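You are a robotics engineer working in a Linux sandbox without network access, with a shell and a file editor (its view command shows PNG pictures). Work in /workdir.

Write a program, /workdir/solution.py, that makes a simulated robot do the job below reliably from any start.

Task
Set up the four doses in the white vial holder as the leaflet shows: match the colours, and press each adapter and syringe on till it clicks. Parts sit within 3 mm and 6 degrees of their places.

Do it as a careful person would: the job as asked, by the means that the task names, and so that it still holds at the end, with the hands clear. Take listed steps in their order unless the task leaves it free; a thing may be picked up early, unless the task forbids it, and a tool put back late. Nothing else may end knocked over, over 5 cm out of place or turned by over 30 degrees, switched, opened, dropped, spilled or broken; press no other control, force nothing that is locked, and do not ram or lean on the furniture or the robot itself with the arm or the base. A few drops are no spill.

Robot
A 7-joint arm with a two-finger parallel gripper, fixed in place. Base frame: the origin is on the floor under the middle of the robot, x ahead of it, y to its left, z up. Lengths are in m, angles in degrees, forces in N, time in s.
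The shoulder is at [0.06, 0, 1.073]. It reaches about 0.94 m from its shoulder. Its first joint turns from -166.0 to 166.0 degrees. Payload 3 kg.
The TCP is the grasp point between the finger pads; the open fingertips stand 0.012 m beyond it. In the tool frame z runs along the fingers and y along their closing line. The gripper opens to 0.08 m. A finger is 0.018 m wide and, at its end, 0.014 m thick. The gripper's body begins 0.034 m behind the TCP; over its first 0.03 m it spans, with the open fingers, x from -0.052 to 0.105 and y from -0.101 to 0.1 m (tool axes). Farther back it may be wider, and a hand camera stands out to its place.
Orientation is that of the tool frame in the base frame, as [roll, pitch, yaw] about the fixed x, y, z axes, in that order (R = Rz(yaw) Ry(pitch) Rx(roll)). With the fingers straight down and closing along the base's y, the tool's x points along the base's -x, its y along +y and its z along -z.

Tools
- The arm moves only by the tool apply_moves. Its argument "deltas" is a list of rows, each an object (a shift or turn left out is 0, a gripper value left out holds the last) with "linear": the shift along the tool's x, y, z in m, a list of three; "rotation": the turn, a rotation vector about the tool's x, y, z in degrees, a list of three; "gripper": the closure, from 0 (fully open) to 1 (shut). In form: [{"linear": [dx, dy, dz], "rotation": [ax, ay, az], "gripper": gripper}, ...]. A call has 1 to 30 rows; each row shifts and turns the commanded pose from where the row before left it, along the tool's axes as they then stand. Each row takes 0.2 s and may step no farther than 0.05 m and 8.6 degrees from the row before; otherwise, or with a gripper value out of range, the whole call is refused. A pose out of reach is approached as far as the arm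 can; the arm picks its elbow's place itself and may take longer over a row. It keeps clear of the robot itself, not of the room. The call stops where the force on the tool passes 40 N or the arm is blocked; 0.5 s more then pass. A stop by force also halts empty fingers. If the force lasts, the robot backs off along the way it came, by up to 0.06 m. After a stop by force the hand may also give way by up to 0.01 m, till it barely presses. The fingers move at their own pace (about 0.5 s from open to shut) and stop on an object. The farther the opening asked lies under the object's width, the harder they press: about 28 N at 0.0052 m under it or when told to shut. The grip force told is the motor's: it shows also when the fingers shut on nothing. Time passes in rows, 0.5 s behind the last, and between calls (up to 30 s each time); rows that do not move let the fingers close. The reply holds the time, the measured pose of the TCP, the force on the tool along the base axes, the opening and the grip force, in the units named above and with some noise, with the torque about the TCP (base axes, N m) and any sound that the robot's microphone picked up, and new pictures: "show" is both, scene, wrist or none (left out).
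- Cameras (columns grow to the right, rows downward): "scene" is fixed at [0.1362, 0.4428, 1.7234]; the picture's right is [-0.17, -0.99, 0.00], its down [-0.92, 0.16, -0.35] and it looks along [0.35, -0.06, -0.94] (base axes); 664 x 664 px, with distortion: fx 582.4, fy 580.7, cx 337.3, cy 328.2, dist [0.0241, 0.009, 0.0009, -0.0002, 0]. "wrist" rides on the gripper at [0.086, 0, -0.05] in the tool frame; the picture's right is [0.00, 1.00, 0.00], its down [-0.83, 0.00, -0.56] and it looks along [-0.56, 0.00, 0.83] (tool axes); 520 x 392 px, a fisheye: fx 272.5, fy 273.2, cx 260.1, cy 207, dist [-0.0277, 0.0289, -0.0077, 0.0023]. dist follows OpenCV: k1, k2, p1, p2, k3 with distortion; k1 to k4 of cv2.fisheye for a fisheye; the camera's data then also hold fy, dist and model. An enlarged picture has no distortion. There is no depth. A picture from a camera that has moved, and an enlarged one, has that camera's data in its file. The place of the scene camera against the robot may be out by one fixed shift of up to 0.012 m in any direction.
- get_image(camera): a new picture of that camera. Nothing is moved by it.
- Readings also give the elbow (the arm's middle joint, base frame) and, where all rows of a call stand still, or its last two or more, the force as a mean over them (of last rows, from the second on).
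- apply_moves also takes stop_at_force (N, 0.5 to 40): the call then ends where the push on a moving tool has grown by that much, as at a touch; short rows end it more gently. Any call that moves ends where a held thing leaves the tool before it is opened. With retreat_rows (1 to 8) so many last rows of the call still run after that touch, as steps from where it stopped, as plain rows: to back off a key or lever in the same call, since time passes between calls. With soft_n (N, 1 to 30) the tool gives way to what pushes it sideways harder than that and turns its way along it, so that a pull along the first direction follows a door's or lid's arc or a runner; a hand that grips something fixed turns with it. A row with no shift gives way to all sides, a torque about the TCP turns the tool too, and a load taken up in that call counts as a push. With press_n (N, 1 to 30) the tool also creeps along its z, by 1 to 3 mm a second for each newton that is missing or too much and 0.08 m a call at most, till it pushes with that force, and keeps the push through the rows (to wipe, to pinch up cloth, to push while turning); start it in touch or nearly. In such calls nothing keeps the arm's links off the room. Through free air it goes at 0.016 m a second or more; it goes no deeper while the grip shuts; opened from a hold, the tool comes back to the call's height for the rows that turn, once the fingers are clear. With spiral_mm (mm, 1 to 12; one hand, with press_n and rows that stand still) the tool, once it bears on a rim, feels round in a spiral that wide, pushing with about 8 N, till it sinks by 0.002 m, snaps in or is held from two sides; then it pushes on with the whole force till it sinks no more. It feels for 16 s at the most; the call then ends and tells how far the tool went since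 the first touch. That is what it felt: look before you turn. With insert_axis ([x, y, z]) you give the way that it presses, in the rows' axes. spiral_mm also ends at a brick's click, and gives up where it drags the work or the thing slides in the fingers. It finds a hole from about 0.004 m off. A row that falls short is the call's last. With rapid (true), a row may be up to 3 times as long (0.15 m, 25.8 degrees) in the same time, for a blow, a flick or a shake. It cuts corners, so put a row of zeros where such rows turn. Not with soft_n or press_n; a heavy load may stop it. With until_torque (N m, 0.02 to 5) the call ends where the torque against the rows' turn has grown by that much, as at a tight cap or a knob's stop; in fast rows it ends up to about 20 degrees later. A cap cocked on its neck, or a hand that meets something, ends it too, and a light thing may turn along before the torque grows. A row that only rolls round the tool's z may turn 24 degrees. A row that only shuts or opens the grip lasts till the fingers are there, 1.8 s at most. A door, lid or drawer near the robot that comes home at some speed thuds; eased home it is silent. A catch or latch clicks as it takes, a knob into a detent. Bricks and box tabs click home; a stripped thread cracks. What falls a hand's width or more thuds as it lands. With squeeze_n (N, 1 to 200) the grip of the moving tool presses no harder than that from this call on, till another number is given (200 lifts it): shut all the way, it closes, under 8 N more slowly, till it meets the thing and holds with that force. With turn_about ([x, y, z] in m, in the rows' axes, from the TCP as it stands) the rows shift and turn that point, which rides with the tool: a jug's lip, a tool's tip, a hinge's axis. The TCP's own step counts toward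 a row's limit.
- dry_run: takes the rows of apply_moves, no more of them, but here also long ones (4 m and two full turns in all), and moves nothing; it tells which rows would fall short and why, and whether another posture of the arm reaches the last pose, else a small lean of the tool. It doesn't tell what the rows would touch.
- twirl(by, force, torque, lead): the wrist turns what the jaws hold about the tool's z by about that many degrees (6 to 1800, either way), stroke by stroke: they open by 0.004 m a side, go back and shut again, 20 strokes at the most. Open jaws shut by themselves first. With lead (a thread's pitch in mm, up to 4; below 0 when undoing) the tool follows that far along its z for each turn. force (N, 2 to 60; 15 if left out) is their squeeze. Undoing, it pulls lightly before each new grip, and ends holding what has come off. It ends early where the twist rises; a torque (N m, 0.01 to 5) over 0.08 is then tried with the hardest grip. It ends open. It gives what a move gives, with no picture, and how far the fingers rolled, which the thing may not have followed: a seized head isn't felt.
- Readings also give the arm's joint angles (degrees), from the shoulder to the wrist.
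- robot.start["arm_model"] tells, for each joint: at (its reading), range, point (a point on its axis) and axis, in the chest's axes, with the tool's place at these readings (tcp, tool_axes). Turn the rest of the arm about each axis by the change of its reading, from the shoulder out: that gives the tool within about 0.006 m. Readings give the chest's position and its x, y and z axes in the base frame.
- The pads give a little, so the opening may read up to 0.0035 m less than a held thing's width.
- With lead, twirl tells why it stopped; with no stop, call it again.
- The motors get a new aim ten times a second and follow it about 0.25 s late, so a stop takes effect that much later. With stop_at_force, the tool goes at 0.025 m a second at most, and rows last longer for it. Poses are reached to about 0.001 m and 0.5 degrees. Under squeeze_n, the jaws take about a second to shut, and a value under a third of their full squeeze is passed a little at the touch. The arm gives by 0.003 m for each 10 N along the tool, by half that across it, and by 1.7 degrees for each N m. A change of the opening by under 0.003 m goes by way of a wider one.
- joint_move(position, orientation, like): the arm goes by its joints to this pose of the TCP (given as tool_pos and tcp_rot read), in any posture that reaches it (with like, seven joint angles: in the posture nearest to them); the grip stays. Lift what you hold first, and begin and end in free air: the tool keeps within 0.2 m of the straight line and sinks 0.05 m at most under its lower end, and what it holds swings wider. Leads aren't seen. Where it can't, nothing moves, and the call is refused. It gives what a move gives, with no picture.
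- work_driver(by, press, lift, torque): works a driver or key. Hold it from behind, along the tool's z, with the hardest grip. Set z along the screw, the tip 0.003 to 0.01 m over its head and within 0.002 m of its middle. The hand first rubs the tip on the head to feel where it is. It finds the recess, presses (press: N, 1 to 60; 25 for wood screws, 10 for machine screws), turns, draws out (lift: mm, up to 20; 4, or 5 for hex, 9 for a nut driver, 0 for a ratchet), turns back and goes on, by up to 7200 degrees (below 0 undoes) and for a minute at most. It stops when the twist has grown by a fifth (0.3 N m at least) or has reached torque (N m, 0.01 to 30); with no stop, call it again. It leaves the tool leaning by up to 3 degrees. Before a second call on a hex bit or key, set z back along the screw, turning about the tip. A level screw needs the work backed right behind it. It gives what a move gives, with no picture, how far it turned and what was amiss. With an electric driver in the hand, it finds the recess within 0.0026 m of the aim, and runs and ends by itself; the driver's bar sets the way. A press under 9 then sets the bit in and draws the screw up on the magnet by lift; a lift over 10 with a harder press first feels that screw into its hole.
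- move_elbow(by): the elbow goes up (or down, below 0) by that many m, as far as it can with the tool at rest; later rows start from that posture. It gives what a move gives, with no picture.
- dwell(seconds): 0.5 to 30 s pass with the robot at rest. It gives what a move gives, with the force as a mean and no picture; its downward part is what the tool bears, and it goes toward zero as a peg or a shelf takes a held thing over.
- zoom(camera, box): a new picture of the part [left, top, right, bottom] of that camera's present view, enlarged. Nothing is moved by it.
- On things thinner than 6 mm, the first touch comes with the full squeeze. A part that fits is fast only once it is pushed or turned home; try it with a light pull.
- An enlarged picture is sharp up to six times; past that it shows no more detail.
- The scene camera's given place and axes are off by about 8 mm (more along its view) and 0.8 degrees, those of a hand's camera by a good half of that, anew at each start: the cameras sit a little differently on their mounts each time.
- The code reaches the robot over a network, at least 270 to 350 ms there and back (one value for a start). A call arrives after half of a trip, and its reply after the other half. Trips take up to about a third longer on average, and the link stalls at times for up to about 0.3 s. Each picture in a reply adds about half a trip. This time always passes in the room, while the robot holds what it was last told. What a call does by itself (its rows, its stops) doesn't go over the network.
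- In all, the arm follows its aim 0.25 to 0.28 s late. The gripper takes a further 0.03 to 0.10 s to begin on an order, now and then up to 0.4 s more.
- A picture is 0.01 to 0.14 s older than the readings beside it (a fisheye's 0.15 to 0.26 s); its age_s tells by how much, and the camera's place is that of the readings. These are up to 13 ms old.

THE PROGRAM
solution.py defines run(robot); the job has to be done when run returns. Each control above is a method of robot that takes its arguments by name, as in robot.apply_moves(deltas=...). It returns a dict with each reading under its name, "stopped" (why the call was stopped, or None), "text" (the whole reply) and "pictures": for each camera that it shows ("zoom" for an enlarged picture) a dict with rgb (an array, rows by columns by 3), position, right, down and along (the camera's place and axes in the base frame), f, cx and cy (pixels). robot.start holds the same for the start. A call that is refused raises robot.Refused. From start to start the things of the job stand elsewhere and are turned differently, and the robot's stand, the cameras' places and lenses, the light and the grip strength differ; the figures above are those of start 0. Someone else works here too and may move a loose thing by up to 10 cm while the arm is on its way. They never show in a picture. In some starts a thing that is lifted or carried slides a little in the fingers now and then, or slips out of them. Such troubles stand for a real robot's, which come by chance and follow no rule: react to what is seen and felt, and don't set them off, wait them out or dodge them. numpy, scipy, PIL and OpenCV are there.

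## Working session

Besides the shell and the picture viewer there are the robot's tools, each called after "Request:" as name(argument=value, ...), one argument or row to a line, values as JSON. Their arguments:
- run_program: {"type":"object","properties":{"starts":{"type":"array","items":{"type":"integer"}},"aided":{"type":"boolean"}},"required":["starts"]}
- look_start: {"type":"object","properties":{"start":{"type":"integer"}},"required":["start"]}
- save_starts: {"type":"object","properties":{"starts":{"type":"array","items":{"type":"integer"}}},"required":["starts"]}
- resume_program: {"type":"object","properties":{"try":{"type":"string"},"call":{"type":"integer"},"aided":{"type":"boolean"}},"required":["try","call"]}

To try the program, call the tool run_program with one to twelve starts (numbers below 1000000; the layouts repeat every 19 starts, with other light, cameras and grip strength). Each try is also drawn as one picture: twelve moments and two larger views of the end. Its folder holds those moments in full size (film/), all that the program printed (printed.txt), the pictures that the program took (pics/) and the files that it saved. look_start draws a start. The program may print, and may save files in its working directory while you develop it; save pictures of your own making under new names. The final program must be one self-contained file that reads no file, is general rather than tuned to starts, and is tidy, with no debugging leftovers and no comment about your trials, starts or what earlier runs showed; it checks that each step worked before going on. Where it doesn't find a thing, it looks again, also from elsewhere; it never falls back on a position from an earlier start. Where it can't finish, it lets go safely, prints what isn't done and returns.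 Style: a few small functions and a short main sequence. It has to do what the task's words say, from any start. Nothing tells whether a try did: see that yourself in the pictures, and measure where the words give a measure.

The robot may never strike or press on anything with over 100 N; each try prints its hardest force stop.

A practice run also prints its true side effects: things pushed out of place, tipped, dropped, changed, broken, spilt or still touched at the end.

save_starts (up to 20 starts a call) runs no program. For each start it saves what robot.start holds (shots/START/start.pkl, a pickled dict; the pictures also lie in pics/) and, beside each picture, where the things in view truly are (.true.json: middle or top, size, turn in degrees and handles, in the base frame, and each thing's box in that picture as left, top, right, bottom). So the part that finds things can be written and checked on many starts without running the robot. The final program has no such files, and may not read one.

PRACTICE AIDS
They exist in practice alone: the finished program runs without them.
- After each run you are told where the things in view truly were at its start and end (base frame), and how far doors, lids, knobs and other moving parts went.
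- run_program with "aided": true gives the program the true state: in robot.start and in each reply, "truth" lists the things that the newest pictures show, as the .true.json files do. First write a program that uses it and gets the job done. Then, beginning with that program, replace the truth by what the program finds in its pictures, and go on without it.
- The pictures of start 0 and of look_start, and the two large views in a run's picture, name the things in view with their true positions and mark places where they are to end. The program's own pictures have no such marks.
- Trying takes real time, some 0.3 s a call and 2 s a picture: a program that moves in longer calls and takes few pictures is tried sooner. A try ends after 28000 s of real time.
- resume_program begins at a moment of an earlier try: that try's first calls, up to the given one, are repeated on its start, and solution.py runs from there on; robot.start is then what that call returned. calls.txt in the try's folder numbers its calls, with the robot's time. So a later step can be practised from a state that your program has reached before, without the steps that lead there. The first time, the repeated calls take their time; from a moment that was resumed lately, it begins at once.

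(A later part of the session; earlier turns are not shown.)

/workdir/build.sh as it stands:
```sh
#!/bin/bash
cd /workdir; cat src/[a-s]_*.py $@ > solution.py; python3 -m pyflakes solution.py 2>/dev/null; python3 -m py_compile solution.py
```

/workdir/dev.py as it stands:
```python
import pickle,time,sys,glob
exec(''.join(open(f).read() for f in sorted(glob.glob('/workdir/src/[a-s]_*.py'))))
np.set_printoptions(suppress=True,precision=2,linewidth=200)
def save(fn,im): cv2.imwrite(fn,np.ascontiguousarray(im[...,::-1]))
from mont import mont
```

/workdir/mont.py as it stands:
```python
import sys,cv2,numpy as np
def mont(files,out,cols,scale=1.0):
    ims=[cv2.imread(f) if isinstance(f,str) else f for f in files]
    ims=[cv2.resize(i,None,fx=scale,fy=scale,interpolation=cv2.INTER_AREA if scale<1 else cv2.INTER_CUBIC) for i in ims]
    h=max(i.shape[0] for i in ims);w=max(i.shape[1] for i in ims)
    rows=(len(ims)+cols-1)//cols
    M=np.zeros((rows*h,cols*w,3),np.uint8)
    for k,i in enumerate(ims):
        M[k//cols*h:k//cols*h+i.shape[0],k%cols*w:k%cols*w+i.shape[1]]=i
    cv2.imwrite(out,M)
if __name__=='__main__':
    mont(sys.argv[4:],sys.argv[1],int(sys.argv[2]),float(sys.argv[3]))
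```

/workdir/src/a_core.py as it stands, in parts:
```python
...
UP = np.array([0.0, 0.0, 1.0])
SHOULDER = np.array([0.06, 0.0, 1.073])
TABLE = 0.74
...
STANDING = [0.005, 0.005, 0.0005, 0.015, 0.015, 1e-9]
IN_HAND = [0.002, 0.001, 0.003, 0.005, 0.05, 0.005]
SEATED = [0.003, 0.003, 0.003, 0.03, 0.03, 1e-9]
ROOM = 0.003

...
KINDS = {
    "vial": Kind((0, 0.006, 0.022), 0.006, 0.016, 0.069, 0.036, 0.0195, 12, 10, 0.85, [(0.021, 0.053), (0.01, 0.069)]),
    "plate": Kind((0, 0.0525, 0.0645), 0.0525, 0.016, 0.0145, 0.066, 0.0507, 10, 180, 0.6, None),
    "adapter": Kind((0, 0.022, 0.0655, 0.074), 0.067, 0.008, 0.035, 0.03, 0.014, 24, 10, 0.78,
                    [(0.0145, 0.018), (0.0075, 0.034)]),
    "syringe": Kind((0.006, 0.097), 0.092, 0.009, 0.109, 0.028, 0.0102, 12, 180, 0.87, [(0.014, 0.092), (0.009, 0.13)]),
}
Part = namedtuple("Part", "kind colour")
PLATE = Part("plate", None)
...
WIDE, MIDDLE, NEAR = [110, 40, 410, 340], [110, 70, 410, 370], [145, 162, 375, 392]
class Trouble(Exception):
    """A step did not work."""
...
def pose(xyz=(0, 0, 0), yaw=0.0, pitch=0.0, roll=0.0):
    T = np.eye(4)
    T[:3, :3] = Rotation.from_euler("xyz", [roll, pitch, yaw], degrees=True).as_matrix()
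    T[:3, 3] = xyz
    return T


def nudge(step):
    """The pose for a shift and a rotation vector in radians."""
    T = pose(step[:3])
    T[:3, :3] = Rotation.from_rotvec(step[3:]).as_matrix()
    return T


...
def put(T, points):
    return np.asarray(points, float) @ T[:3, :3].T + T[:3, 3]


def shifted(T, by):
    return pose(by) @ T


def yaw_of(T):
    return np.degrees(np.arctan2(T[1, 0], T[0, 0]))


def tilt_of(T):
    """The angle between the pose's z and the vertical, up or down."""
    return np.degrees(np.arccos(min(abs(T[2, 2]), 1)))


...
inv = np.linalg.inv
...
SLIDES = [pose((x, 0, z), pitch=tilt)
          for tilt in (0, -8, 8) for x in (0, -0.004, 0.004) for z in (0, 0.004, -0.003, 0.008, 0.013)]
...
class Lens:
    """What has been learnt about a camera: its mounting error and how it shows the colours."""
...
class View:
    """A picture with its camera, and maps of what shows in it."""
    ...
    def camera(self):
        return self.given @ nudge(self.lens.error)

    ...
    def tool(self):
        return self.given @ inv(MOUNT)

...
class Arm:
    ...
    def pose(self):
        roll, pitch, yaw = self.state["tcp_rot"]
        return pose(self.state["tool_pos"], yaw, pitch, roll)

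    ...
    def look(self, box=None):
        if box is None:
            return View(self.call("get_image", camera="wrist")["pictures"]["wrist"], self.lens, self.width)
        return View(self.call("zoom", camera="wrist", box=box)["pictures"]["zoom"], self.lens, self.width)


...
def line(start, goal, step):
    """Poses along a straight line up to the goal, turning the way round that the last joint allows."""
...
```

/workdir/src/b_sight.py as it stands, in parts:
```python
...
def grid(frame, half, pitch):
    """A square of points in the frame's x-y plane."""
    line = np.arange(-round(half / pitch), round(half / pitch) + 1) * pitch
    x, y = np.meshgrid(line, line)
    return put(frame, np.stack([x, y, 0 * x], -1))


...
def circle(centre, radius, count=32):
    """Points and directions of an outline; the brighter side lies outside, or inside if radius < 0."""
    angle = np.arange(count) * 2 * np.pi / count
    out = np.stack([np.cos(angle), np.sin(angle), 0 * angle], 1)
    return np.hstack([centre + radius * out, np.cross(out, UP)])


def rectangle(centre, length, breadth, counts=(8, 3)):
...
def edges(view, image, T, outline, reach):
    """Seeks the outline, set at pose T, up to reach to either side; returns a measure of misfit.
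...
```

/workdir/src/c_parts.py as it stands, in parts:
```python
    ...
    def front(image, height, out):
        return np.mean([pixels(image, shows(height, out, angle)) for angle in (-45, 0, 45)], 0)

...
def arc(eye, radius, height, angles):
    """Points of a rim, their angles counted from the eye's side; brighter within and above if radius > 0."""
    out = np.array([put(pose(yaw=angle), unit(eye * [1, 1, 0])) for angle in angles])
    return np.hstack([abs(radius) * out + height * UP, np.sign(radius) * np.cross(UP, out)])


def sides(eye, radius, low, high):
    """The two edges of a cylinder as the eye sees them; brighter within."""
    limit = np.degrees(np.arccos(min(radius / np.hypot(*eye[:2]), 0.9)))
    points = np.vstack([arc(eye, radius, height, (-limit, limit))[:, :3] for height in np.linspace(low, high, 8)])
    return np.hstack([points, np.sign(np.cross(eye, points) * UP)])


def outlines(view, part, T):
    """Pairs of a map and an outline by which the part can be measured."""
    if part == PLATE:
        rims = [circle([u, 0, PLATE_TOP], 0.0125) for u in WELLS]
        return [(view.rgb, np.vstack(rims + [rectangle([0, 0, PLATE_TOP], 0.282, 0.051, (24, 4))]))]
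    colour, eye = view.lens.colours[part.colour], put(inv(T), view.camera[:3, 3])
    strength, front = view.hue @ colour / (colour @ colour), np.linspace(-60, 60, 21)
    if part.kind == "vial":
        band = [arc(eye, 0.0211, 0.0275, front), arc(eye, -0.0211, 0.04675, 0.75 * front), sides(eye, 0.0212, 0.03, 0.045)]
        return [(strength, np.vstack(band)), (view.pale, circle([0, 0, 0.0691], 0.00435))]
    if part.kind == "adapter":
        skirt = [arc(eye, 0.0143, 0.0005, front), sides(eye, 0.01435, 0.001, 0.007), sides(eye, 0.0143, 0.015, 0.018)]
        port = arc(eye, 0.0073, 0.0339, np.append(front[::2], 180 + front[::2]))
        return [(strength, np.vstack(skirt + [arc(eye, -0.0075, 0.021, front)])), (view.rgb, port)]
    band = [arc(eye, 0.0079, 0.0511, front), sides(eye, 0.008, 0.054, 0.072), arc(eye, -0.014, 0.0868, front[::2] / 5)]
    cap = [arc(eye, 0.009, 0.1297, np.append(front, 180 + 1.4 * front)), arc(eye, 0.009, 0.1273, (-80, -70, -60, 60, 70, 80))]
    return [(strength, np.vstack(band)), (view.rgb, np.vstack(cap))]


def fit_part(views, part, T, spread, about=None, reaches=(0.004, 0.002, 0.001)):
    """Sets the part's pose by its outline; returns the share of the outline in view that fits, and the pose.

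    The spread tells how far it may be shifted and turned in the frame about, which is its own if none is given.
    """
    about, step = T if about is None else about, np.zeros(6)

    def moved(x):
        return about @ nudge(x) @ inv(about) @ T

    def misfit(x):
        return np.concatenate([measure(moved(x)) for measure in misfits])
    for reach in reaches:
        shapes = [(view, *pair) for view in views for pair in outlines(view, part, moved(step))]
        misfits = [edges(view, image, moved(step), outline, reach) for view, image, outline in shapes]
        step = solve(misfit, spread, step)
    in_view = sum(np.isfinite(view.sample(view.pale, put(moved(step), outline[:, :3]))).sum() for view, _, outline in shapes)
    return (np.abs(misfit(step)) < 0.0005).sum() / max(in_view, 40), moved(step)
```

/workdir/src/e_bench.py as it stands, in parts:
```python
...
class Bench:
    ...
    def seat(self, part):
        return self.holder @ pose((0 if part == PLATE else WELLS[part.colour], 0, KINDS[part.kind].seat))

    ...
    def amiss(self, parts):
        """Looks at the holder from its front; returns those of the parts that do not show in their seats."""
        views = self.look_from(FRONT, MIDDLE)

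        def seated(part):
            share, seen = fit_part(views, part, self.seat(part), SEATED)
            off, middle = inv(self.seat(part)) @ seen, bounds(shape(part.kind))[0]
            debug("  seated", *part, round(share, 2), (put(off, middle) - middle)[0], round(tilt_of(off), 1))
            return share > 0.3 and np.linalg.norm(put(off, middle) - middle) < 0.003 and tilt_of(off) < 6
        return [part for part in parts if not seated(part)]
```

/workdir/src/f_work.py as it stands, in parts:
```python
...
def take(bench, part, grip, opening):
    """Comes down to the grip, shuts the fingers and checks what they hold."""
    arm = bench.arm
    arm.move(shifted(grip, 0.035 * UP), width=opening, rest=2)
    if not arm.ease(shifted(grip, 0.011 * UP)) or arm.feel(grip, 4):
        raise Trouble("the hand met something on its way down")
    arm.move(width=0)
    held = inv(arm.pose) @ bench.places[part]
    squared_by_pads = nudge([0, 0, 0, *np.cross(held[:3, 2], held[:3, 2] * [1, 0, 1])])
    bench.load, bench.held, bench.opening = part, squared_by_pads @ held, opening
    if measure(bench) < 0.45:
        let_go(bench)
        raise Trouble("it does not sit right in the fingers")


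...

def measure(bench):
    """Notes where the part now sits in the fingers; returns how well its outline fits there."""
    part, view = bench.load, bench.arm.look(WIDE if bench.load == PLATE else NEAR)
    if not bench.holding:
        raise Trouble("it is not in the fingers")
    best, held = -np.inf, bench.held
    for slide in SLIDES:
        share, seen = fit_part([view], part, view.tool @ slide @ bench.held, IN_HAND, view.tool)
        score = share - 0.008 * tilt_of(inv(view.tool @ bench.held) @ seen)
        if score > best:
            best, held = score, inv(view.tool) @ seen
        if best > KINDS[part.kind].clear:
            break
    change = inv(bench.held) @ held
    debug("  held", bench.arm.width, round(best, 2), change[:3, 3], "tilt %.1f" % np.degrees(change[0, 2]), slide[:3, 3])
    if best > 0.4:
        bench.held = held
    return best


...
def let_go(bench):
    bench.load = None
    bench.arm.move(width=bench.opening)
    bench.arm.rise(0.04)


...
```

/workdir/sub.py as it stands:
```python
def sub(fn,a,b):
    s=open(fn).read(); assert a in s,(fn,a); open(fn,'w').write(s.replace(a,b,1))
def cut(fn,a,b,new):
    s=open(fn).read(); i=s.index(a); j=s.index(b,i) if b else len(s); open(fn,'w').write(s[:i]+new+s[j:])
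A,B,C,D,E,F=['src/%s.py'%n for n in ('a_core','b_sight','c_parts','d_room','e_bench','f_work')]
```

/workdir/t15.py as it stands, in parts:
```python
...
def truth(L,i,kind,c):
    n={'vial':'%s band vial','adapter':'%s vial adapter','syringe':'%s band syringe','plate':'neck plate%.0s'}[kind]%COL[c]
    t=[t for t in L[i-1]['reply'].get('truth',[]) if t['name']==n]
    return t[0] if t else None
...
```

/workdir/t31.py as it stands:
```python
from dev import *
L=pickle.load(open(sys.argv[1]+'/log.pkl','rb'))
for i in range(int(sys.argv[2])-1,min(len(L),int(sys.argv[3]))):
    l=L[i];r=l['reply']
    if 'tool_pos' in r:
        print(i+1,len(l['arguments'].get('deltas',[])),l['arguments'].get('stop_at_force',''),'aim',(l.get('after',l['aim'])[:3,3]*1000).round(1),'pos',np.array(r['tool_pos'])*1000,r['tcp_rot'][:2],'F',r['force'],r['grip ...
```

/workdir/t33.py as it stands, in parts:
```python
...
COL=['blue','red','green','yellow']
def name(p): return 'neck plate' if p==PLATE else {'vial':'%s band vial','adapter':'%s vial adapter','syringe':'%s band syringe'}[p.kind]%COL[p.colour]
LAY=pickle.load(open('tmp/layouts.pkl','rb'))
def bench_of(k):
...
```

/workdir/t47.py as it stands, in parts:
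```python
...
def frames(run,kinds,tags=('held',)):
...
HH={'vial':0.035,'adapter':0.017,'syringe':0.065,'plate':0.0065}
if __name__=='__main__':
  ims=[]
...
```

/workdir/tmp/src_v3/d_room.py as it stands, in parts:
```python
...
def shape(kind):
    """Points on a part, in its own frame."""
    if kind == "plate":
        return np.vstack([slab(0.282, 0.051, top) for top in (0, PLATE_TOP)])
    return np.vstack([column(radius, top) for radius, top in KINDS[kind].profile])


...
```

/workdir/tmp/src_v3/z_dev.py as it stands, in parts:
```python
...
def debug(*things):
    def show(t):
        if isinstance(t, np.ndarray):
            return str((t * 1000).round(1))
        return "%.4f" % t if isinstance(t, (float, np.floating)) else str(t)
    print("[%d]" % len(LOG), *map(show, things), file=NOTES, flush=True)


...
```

View /workdir/tmp/m.png

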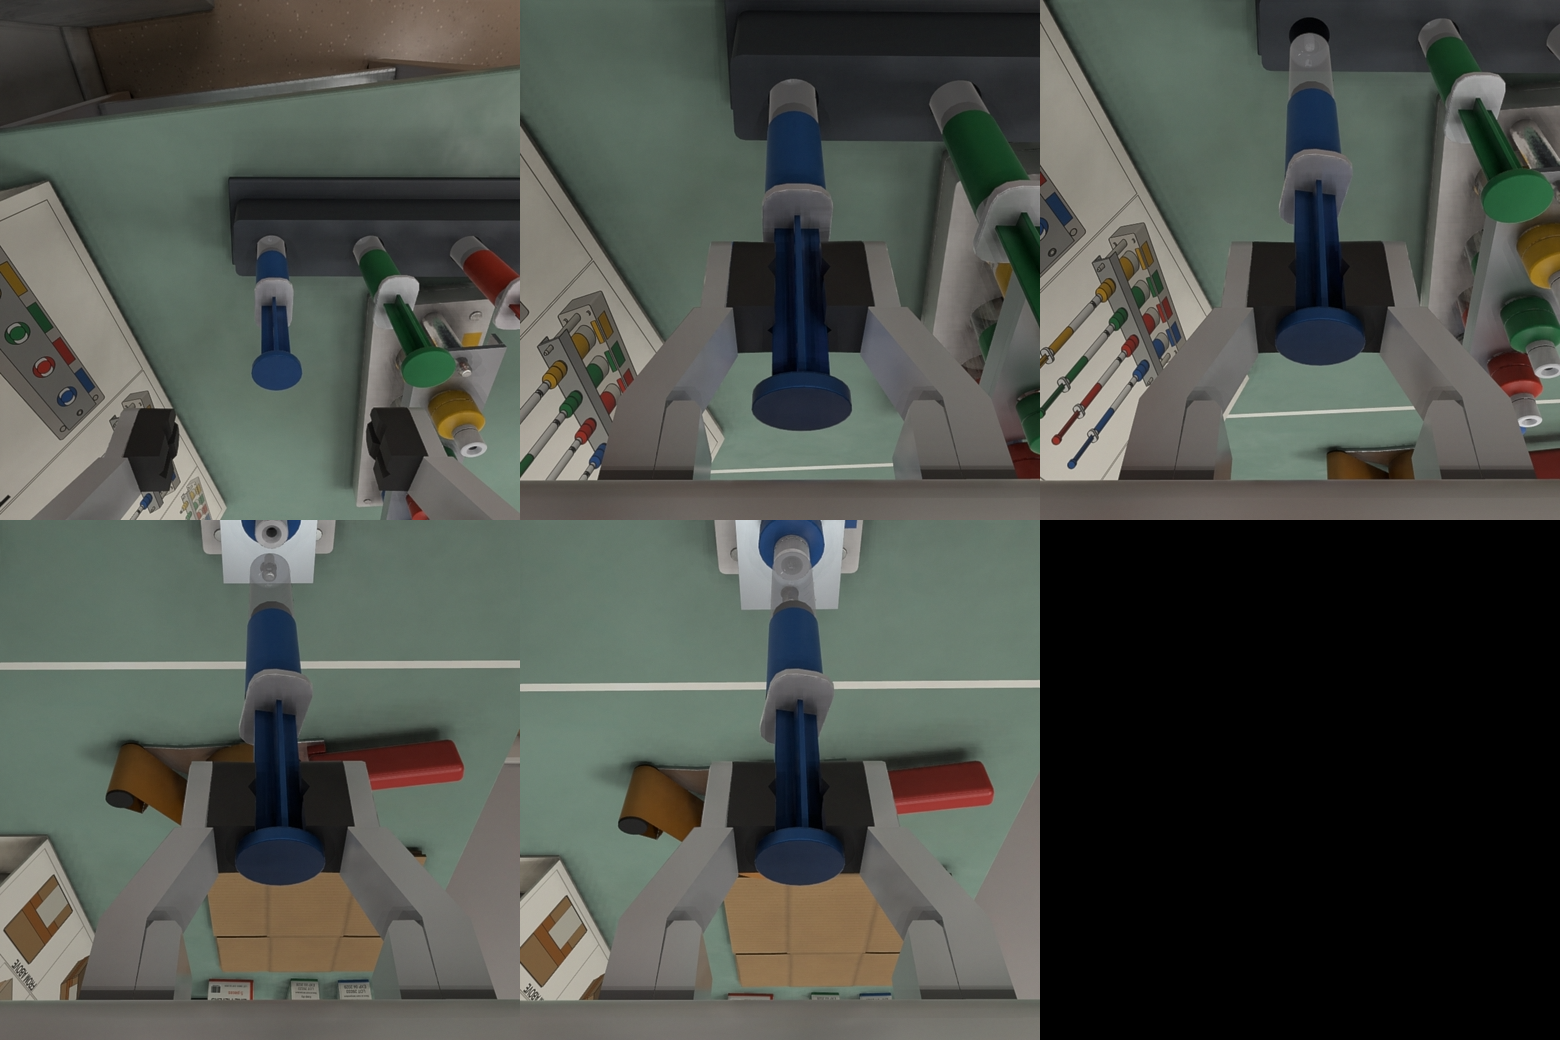

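```bash
cd /workdir; cat > t49.py <<'E'
from t47 import *
F=[];FA=[]
for run in sys.argv[1:]:
    fr=frames(run,['syringe','adapter'],('held','hover'))
    F+=[f for f in fr if f[1].kind=='syringe'];FA+=[f for f in fr if f[1].kind=='adapter']
for f in F+FA:
    for k in ('rgb','pale','hue'): f[2].__dict__.pop(k,None)
pickle.dump(([(i,tuple(p),v.data,v.lens.__dict__,v.opening,T,t,n) for i,p,v,T,t,n in F],[(i,tuple(p),v.data,v.lens.__dict__,v.opening,T,t,n) for i,p,v,T,t,n in FA]),open('tmp/frames.pkl','wb'))
print(len(F),len(FA))
E
python3 t49.py runs/023_start57 runs/023_start65 runs/023_start62 runs/023_start59 runs/022_start52 runs/023_start66
cat > t50.py <<'E'
from t22 import *
def load(k):
    out=[]
    for i,p,d,ld,o,T,t,n in pickle.load(open('tmp/frames.pkl','rb'))[k]:
        lens=Lens();lens.__dict__.update(ld);out.append((i,Part(*p),View(d,lens,o),T,t,n))
    return out
if __name__=='__main__':
  R=[]
  for i,p,v,T,t,n in load(0)[::2]:
    if v.opening>0.05: continue
    yaw=(t['yaw']-yaw_of(T)+90)%180-90
    s,T=fit_part([v],p,T,IN_HAND,v.tool);T=T@pose(yaw=yaw)
    xs=np.linspace(-0.008,0.012,11);row=[]
    for side in (-1,1):
        o=np.array([[x,side*0.009,0.0895,1,0,0] for x in xs])
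        row.append([ (lambda e:e[0]*1000*side if len(e) else np.nan)(edges(v,v.rgb,T,o[k:k+1],0.001)(T)) for k in range(len(xs))])
    R.append(row)
  R=np.array(R);print(np.nanmedian(R,0),np.nanmedian(abs(R-np.nanmedian(R,0)),0),np.isfinite(R).mean(0),sep='\n')
  R=[]
  for i,p,v,T,t,n in load(1)[::2]:
    s,T=fit_part([v],p,T,IN_HAND if v.opening<0.05 else STANDING,v.tool if v.opening<0.05 else None,(0.0015,0.001));eye=put(inv(T),v.camera[:3,3])
    e=edges(v,v.rgb,T,arc(eye,0.014,0.0178,np.linspace(-60,60,21)),0.0012)(T)*1000
    R.append((round(np.degrees(np.arctan2(np.hypot(*eye[:2]),eye[2]-0.018))),len(e),round(float(np.median(e)),2),round(float(np.median(abs(e-np.median(e)))),2)))
  print(sorted(R))
E
python3 t50.py
```

```text
96 213
[[0.79 0.75 0.67 0.7  0.68 0.65 0.63 0.6  0.61 0.87 0.65]
 [0.82 0.67 0.68 0.63 0.61 0.61 0.6  0.61 0.62 1.   1.12]]
[[0.14 0.06 0.11 0.06 0.05 0.04 0.04 0.03 0.06 0.19 0.44]
 [0.06 0.02 0.05 0.05 0.04 0.05 0.06 0.04 0.06 0.11 0.03]]
[[0.08 0.08 0.58 1.   1.   1.   1.   1.   0.97 0.86 0.22]
 [0.08 0.08 0.75 1.   1.   1.   1.   0.97 0.97 0.89 0.42]]
[(8, 18, -0.19, 0.35), (8, 19, -0.32, 0.17), (8, 19, 0.05, 0.44), (8, 19, 0.23, 0.05), (8, 19, 0.23, 0.17), (8, 19, 0.28, 0.22), (8, 19, 0.29, 0.63), (8, 19, 0.3, 0.52), (8, 19, 0.32, 0.11), (8, 19, 0.32, 0.19), (8, 19, 0.33, 0.14), (8, 19, 0.33, 0.34), (8, 19, 0.33, 0.53), (8, 19, 0.34, 0.08), (8, 19, 0.34, 0.16), (8, 20, -0.33, 0.14), (8, 20, -0.1, 0.35), (8, 20, 0.28, 0.32), (8, 20, 0.29, 0.58), (8, 20, 0.29, 0.59), (8, 20, 0.3, 0.11), (8, 20, 0.3, 0.12), (8, 20, 0.31, 0.45), (8, 20, 0.32, 0.12), (8, 20, 0.33, 0.05), (8, 20, 0.33, 0.06), (8, 20, 0.33, 0.09), (8, 20, 0.33, 0.12), (8, 20, 0.33, 0.3), (8, 20, 0.34, 0.28), (8, 20, 0.34, 0.29), (8, 20, 0.34, 0.31), (8, 20, 0.35, 0.26), (8,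 20, 0.35, 0.26), (8, 20, 0.36, 0.27), (8, 20, 0.37, 0.27), (8, 20, 0.38, 0.29), (8, 21, 0.29, 0.47), (8, 21, 0.31, 0.07), (8, 21, 0.31, 0.55), (8, 21, 0.32, 0.09), (8, 21, 0.32, 0.34), (16, 21, 0.38, 0.06), (16, 21, 0.38, 0.08), (17, 21, 0.39, 0.1), (23, 19, 0.5, 0.04), (23, 20, 0.54, 0.07), (24, 19, 0.56, 0.05), (24, 21, 0.55, 0.04), (25, 21, 0.6, 0.15), (25, 21, 0.7, 0.07), (28, 20, 0.12, 0.05), (29, 20, 0.43, 0.05), (29, 21, 0.13, 0.1), (32, 21, 0.01, 0.11), (33, 21, 0.15, 0.16), (34, 21, 0.24, 0.08), (36, 20, 0.29, 0.08), (37, 21, 0.18, 0.06), (37, 21, 0.22, 0.09), (37, 21, 0.5, 0.14), (37, 21, 0.52, 0.05), (38, 21, 0.23, 0.06), (42, 21, 0.18, 0.03), (42, 21, 0.2, 0.07), (42, 21, 0.21, 0.12), (44, 20, 0.29, 0.11), (46, 21, 0.26, 0.05), (46, 21, 0.71, 0.42), (51, 21, 0.78, 0.12), (52, 19, 0.88, 0.43), (52, 21, 0.27, 0.09), (52, 21, 0.32, 0.08), (52, 21, 0.33, 0.12), (52, 21, 0.37, 0.05), (52, 21, 0.4, 0.1), (52, 21, 0.42, 0.13), (52, 21, 0.42, 0.18), (52, 21, 0.42, 0.19), (52, 21, 0.44, 0.05), (52, 21, 0.63, 0.26), (53, 21, 0.31, 0.04), (53, 21, 0.32, 0.12), (53, 21, 0.39, 0.07), (53, 21, 0.39, 0.13), (53, 21, 0.49, 0.21), (53, 21, 0.53, 0.14), (53, 21, 0.56, 0.13), (53, 21, 0.81, 0.1), (53, 21, 0.91, 0.06), (54, 21, 0.32, 0.1), (54, 21, 0.38, 0.09), (54, 21, 0.4, 0.04), (54, 21, 0.47, 0.08), (54, 21, 0.49, 0.11), (54, 21, 0.51, 0.07), (54, 21, 0.53, 0.05), (55, 21, 0.88, 0.04), (56, 21, 0.6, 0.15), (56, 21, 0.71, 0.18), (57, 18, 0.65, 0.08), (57, 21, 0.5, 0.11), (57, 21, 0.63, 0.12), (59, 19, 0.64, 0.09), (60, 21, 0.83, 0.17), (62, 21, 0.94, 0.07), (65, 13, 0.49, 0.35)]
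```

```bash
cd /workdir; sed -i 's/side\*0.009,0.0895/side*0.0084,0.0895/; s/arc(eye,0.014,0.0178,/arc(eye,0.0143,0.0175,/; s/print(sorted(R))/R=np.array(R);print([(a,np.median(R[abs(R[:,0]-a)<8,2]).round(2),np.median(R[abs(R[:,0]-a)<8,3]).round(2)) for a in (8,22,38,54)])/' t50.py; python3 t50.py
```

```text
[[ 0.16  0.87  0.06  0.07  0.05  0.03  0.   -0.02 -0.01  0.28  0.64]
 [ 0.17  0.06  0.05  0.   -0.01 -0.01 -0.03 -0.01  0.    0.4   0.58]]
[[0.12 0.14 0.06 0.06 0.05 0.03 0.04 0.03 0.04 0.2  0.07]
 [0.02 0.01 0.05 0.04 0.04 0.05 0.06 0.04 0.06 0.13 0.08]]
[[0.08 0.08 0.47 1.   1.   1.   1.   1.   1.   0.97 0.97]
 [0.06 0.08 0.69 1.   0.97 1.   1.   1.   0.97 0.97 0.97]]
[(8, np.float64(0.01), np.float64(0.49)), (22, np.float64(0.08), np.float64(0.06)), (38, np.float64(-0.18), np.float64(0.08)), (54, np.float64(0.03), np.float64(0.1))]
```

```bash
cd /workdir; cat > t51.py <<'E'
from t50 import *
rng=np.random.default_rng(1)
for k in map(int,sys.argv[1:]):
    R={}
    for i,p,v,T,t,n in load(k):
        hover=v.opening>0.05
        if t['tilt']>1: continue
        if k==1 and not hover and tilt_of(v.tool)<5 and rng.uniform()<0.7: continue
        yaw=(t['yaw']-yaw_of(T)+90)%180-90 if k==0 else 0
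        T0=shifted(T,rng.normal(size=3)*[0.0012,0.0012,0.0003 if hover else 0.0008])
        s,T1=fit_part([v],p,T0,STANDING) if hover else fit_part([v],p,T0,IN_HAND[:5]+[0.1 if k==0 else 0.005],v.tool)
        d=inv(T)@T1;h=0.017 if k else 0.065
        key='hover' if hover else 'lean%d'%(10*round(np.degrees(np.arcsin(v.tool[2,0]))/10))
        R.setdefault(key,[]).append((s,*abs(put(d,h*UP)-h*UP)*1000,tilt_of(d),abs(yaw_of(d)-yaw) if k==0 else 0))
    for key in sorted(R):
        a=np.array(R[key]);print(k,key,len(a),'share',np.percentile(a[:,0],[0,10,50]),'median',np.median(a[:,1:],0),'max',a[:,1:].max(0))
E
export OMP_NUM_THREADS=1; python3 t51.py 0 > tmp/a.txt & python3 t51.py 1; wait; cat tmp/a.txt
cat > e9.py <<'E'
from sub import *
cut(C,'''    if part.kind == "adapter":
        skirt''',"def fit_part",'''    if part.kind == "adapter":
        skirt = [arc(eye, 0.0143, 0.0005, front), sides(eye, 0.01435, 0.001, 0.007), arc(eye, -0.0075, 0.021, front)]
        tops = [arc(eye, 0.0143, 0.0175, front[::2]), arc(eye, 0.0073, 0.0339, np.append(front[::2], 180 + front[::2]))]
        return [(np.minimum(strength, 0.75), np.vstack(skirt)), (view.rgb, np.vstack(tops))]
    band = [arc(eye, 0.0079, 0.0511, front), sides(eye, 0.008, 0.054, 0.072), arc(eye, -0.014, 0.0868, front[::2] / 5)]
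    cap = [arc(eye, 0.009, 0.1297, np.append(front, 180 + 1.4 * front)), arc(eye, 0.009, 0.1273, (-80, -70, -60, 60, 70, 80))]
    flange = [(np.sign(eye[0]) * x, y, 0.0895, 1, 0, 0) for x in np.linspace(-0.002, 0.008, 8) for y in (-0.0084, 0.0084)]
    return [(strength, np.vstack(band)), (view.rgb, np.vstack(cap + flange))]


''')
E
python3 e9.py; python3 t51.py 0 > tmp/a.txt & python3 t51.py 1; wait; cat tmp/a.txt
```

```text
1 hover 29 share [0.83 0.85 0.91] median [0.36 0.24 0.28 0.81 0.  ] max [1.08 1.03 0.91 1.37 0.  ]
1 lean-10 2 share [0.92 0.92 0.93] median [0.49 0.21 0.4  0.77 0.  ] max [0.9  0.38 0.63 0.96 0.  ]
1 lean0 15 share [0.89 0.91 0.96] median [0.23 0.44 0.16 0.49 0.  ] max [1.15 0.86 0.73 1.98 0.  ]
1 lean10 10 share [0.81 0.86 0.94] median [0.34 0.3  0.27 0.52 0.  ] max [1.01 1.13 0.87 1.62 0.  ]
1 lean20 3 share [0.88 0.88 0.89] median [0.4  0.21 0.48 0.52 0.  ] max [0.49 0.23 0.58 0.62 0.  ]
1 lean30 12 share [0.33 0.58 0.62] median [0.72 0.17 1.31 0.8  0.  ] max [1.88 0.7  4.4  9.78 0.  ]
0 hover 19 share [0.71 0.78 0.83] median [0.37 0.23 0.36 1.26 0.25] max [1.08 0.71 0.88 2.03 0.76]
0 lean0 73 share [0.6  0.9  0.97] median [0.41 0.29 0.3  0.44 1.2 ] max [ 4.96  0.9   2.9   8.54 11.74]
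1 hover 29 share [0.89 0.9  0.96] median [0.24 0.31 0.18 0.37 0.  ] max [0.88 1.03 0.59 0.97 0.  ]
1 lean-10 2 share [0.84 0.84 0.88] median [0.84 0.21 0.15 1.13 0.  ] max [1.21 0.36 0.3  1.59 0.  ]
1 lean0 15 share [0.87 0.88 0.92] median [0.28 0.41 0.18 1.21 0.  ] max [0.98 0.84 0.86 2.59 0.  ]
1 lean10 10 share [0.8  0.85 0.92] median [0.27 0.33 0.54 1.56 0.  ] max [0.55 1.06 1.02 2.78 0.  ]
1 lean20 3 share [0.87 0.87 0.89] median [0.34 0.33 0.54 0.96 0.  ] max [0.38 0.35 1.05 1.54 0.  ]
1 lean30 12 share [0.75 0.76 0.8 ] median [0.63 0.2  1.03 0.74 0.  ] max [1.07 0.34 1.72 1.05 0.  ]
0 hover 19 share [0.66 0.77 0.86] median [0.36 0.23 0.37 1.3  0.25] max [1.07 0.71 0.99 2.04 0.76]
0 lean0 73 share [0.65 0.92 0.97] median [0.42 0.28 0.29 0.44 0.3 ] max [4.89 0.88 1.75 8.5  3.27]
```

```bash
cd /workdir; cat > t52.py <<'E'
from t50 import *
G=fit_part.__globals__
F=[f for f in load(1) if f[5] in('weight','carry') and f[2].opening<0.05 and f[4]['tilt']<=1][:70]
def make(h0,r1,h1):
    def outlines(view,part,T):
        colour, eye = view.lens.colours[part.colour], put(inv(T), view.camera[:3, 3])
        strength, front = view.hue @ colour / (colour @ colour), np.linspace(-60, 60, 21)
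        skirt = [arc(eye, 0.0143, h0, front), sides(eye, 0.01435, 0.001, 0.007), arc(eye, -0.0075, 0.021, front)]
        tops = [arc(eye, r1, h1, front[::2]), arc(eye, 0.0073, 0.0339, np.append(front[::2], 180 + front[::2]))]
        return [(np.minimum(strength, 0.75), np.vstack(skirt)), (view.rgb, np.vstack(tops))]
    return outlines
for g in eval(sys.argv[1]):
    G['outlines']=make(*g);R=[]
    for i,p,v,T,t,n in F:
        if n=='weight': T[2,3]=TABLE
        s,T1=fit_part([v],p,T,IN_HAND,v.tool);d=inv(T)@T1
        R.append((round(np.degrees(np.arcsin(v.tool[2,0]))/10),s,d[0,3]*1000,d[2,3]*1000,np.degrees(d[0,2]),n=='weight'))
    R=np.array(R);print(g,[ (a,int((m:=(R[:,0]==a)&(R[:,5]==1)).sum()),np.median(R[m,1:5],0).round(2).tolist()) for a in (0,1,3)], 'tilt sd',R[:,4].std().round(2))
E
export OMP_NUM_THREADS=1; python3 t52.py "[(0.0005,0.0143,0.0175),(0.0005,0.0143,0.0179),(0.0005,0.0143,0.0171)]" > tmp/a.txt & python3 t52.py "[(0.0002,0.0143,0.0175),(0.0008,0.0143,0.0175),(0.0002,0.0143,0.0179)]"; wait; cat tmp/a.txt
```

```text
(0.0002, 0.0143, 0.0175) [(0, 18, [0.91, 0.11, 0.19, -0.58]), (1, 3, [0.87, 0.21, -0.52, -0.83]), (3, 6, [0.78, 0.56, 1.15, 0.83])] tilt sd 0.65
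(0.0008, 0.0143, 0.0175) [(0, 18, [0.91, 1.04, 0.34, -1.67]), (1, 3, [0.88, 0.78, -0.51, -1.87]), (3, 6, [0.77, 0.68, 1.06, 0.44])] tilt sd 0.82
(0.0002, 0.0143, 0.0179) [(0, 18, [0.9, 0.21, 0.4, 0.03]), (1, 3, [0.89, 0.28, -0.25, -0.39]), (3, 6, [0.77, 0.55, 1.09, 0.81])] tilt sd 0.66
(0.0005, 0.0143, 0.0175) [(0, 18, [0.91, 0.6, 0.22, -1.18]), (1, 3, [0.89, 0.49, -0.56, -1.4]), (3, 6, [0.77, 0.61, 1.07, 0.64])] tilt sd 0.73
(0.0005, 0.0143, 0.0179) [(0, 18, [0.9, 0.67, 0.51, -0.63]), (1, 3, [0.87, 0.57, -0.23, -0.95]), (3, 6, [0.77, 0.63, 1.12, 0.66])] tilt sd 0.7
(0.0005, 0.0143, 0.0171) [(0, 18, [0.91, 0.54, -0.01, -1.6]), (1, 3, [0.88, 0.41, -0.76, -1.76]), (3, 6, [0.77, 0.57, 0.95, 0.55])] tilt sd 0.83
```

```bash
cd /workdir; grep -h "seated plate" runs/023_*/notes.txt; grep -B3 "seated plate" runs/023_start61/notes.txt;  for k in vial adapter syringe; do grep -h "seated $k" runs/023_*/notes.txt | sort -k5 | head -3; done; cat > t53.py <<'E'
from dev import *
LAY=pickle.load(open('tmp/layouts.pkl','rb'))
import matplotlib; matplotlib.use('Agg'); import matplotlib.pyplot as plt
fig,ax=plt.subplots(figsize=(13,9))
for k,(H,t) in LAY.items():
    for n,o in t.items():
        p=put(inv(H),o['centre'])*1000
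        c='b' if 'band vial' in n else 'g' if 'adapter' in n else 'r' if 'syringe' in n else 'k' if 'plate' in n else 'm'
        ax.plot(p[0],p[1],'.',color=c)
        if c=='m' and k<3: ax.text(p[0],p[1],n,fontsize=7)
    s=put(inv(H),SHOULDER)*1000;ax.text(s[0],s[1],str(k))
ax.set_aspect('equal');ax.grid();ax.set_xlim(-700,500);ax.set_ylim(-700,400);fig.savefig('tmp/m.png',dpi=90)
E
python3 t53.py 2>&1 | tail -1
```

```text
[181]   seated plate None 0.7000 [-0.   0.4 -0.4] 0.2000
[162]   seated plate None 0.7400 [ 0.4 -0.6 -0.2] 0.2000
[154]   seated plate None 0.6700 [-0.6  0.   0.3] 0.3000
[147]   seated plate None 0.7400 [-0.4  0.8  0. ] 0.5000
[154]   seated plate None 0.6200 [-1.5  0.3  1.4] 4.7000
[154]   seated plate None 0.7400 [ 0.3  0.3 -0.5] 0.3000
[168]   seated plate None 0.7400 [-0.4  0.6 -0.2] 0.4000
[133]   seated plate None 0.7300 [ 0.3  0.7 -0.2] 0.7000
[154]   seated plate None 0.5800 [ 0.6 -0.3 -0.4] 0.3000
[146]   over [-1.3 -0.1]
[148]   held 0.0510 0.5900 [-0.2 -0.2 -0.9] tilt 0.7 [ 4.  0. 13.]
[148]   pressed [-2.2 -0.3  0.7] 1.2000 []
[154]   seated plate None 0.6200 [-1.5  0.3  1.4] 4.7000
[108]   seated vial 3 0.5200 [0.  0.1 1.8] 2.7000
[108]   seated vial 2 0.5900 [-0.3  0.6  0.5] 2.7000
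[115]   seated vial 3 0.6200 [-0.6  1.1  1.1] 1.2000
[231]   seated adapter 3 0.7200 [ 1.  -0.1  0.2] 0.5000
[238]   seated adapter 3 0.7300 [ 0.6  0.3 -0.3] 1.1000
[265]   seated adapter 3 0.7400 [ 1.   0.2 -0.9] 1.8000
[349]   seated syringe 3 0.4000 [-0.3  0.2  0.1] 1.4000
[347]   seated syringe 0 0.4500 [ 1.  -1.2  0.3] 1.8000
[322]   seated syringe 3 0.5100 [ 0.  -0.7  0.8] 0.9000
ModuleNotFoundError: No module named 'matplotlib'
```

```bash
cd /workdir; cat > e10.py <<'E'
from sub import *
sub(C,"arc(eye, 0.0143, 0.0005, front)","arc(eye, 0.0143, 0.0002, front)")
sub(C,"arc(eye, 0.0143, 0.0175, front[::2])","arc(eye, 0.0143, 0.0178, front[::2])")
cut(A,"IN_HAND = ","SEATED",'''IN_HAND = [0.002, 0.001, 0.003, 0.005, 0.05, 0.005]
TURNING_IN_HAND = IN_HAND[:5] + [0.1]
''')
cut(F,"def measure(","    change = ",'''def measure(bench, slides=SLIDES):
    """Notes where the part now sits in the fingers; returns how well its outline fits there."""
    part, view = bench.load, bench.arm.look(WIDE if bench.load == PLATE else NEAR)
    if not bench.holding:
        raise Trouble("it is not in the fingers")
    best, held, spread = -np.inf, bench.held, TURNING_IN_HAND if part.kind == "syringe" else IN_HAND
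    for slide in slides:
        share, seen = fit_part([view], part, view.tool @ slide @ bench.held, spread, view.tool)
        slid = inv(view.tool) @ seen @ inv(bench.held)
        score = share - 0.008 * tilt_of(slid) - 4 * np.linalg.norm(slid[:3, 3])
        if score > best:
            best, held = score, slid @ bench.held
        if best > KINDS[part.kind].clear:
            break
''')
sub(F,'''"tilt %.1f" % np.degrees(change[0, 2]), slide[:3, 3])''','''"tilt %.1f" % np.degrees(change[0, 2]), "yaw %.1f" % yaw_of(change), slide[:3, 3])''')
cut(F,"    held = inv(arm.pose) @ bench.places[part]","        let_go(bench)",'''    held = inv(arm.pose) @ bench.places[part]
    squared_by_pads = nudge([0, 0, 0, *np.cross(held[:3, 2], held[:3, 2] * [1, 0, 1])])
    bench.load, bench.held, bench.opening = part, squared_by_pads @ held, opening
    if measure(bench, [np.eye(4)]) < 0.45 or abs((bench.held @ inv(held))[0, 3]) > 0.003:
''')
cut(E,"            off, middle =","        return [part for part in parts if not",'''            off = np.linalg.norm(put(seen, shape(part.kind)) - put(self.seat(part), shape(part.kind)), axis=1).max()
            debug("  seated", *part, round(share, 2), off)
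            return share > 0.3 and off < 0.006
''')
sub(A,"12, 10, 0.85,","12, 10, 0.83,"); sub(A,"24, 10, 0.78,","24, 10, 0.72,"); sub(A,"12, 180, 0.87,","12, 180, 0.85,"); sub(A,"10, 180, 0.6,","10, 180, 0.58,")
E
python3 e10.py; ./build.sh src/z_dev.py; cat > t53.py <<'E'
from dev import *
LAY=pickle.load(open('tmp/layouts.pkl','rb'))
im=np.full((1100,1200,3),255,np.uint8);P=lambda p:(int(p[0]+700),int(400-p[1]))
for x in range(-700,500,100): cv2.line(im,P((x,-700)),P((x,400)),(220,220,220));cv2.putText(im,str(x),P((x,380)),0,0.4,(0,0,0))
for y in range(-700,400,100): cv2.line(im,P((-700,y)),P((500,y)),(220,220,220));cv2.putText(im,str(y),P((-700,y)),0,0.4,(0,0,0))
cv2.rectangle(im,P((-145,-42)),P((145,42)),(0,0,0))
for k,(H,t) in LAY.items():
    for n,o in t.items():
        p=put(inv(H),o['centre'])*1000
        c=(255,0,0) if 'band vial' in n else (0,160,0) if 'adapter' in n else (0,0,255) if 'syringe' in n else (0,0,0) if 'plate' in n else (255,0,255)
        cv2.circle(im,P(p),4,c,-1)
        if c==(255,0,255) and k<3: cv2.putText(im,n,P(p),0,0.4,c)
    s=put(inv(H),SHOULDER)*1000;cv2.putText(im,str(k),P(s),0,0.5,(0,0,0))
cv2.imwrite('tmp/m.png',im)
E
python3 t53.py
```

```text
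(no output)
```

View /workdir/tmp/m.png

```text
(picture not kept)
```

```bash
cd /workdir; cat > t54.py <<'E'
from t22 import *
L=pickle.load(open('runs/023_start64/log.pkl','rb'))
ims=[L[i-1]['reply']['pictures']['wrist']['rgb'][...,::-1] for i in range(57,72) if L[i-1]['control']=='get_image']
mont(ims[:6],'tmp/m2.png',3,1);print(truth(L,60,'vial',1),truth(L,61,'vial',1))
E
python3 t54.py; python3 t31.py runs/023_start64 52 57
```

```text
{'name': 'red band vial', 'centre': [0.281, 0.322, 0.76], 'size': [0.042, 0.042, 0.069], 'yaw': -105.0, 'tilt': 90, 'foot_top_z': [0.735, 0.786]} {'name': 'red band vial', 'centre': [0.281, 0.322, 0.76], 'size': [0.042, 0.042, 0.069], 'yaw': -105.0, 'tilt': 90, 'foot_top_z': [0.735, 0.786]}
52 1  aim [204.1 440.5 809.4] pos [203.5 440.8 809.7] [180.0, -0.3] F [0.8, -0.3, 0.0] 0.0192 37.4  
54 5  aim [204.1 440.5 819.4] pos [205.2 441.  818.9] [180.0, -0.3] F [-0.7, -0.7, -0.4] 0.0192 38.3  
56 19  aim [321.4 428.2 900.8] pos [321.4 428.2 900.8] [179.8, -0.4] F [1.6, 0.2, -0.6] 0.0 28.9 stopped in row 13: the held thing left the tool; the command thud
57 3  aim [321.4 428.2 940.8] pos [320.6 428.7 940.8] [179.9, -0.3] F [0.4, -0.3, 0.1] 0.0 29.9  
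```

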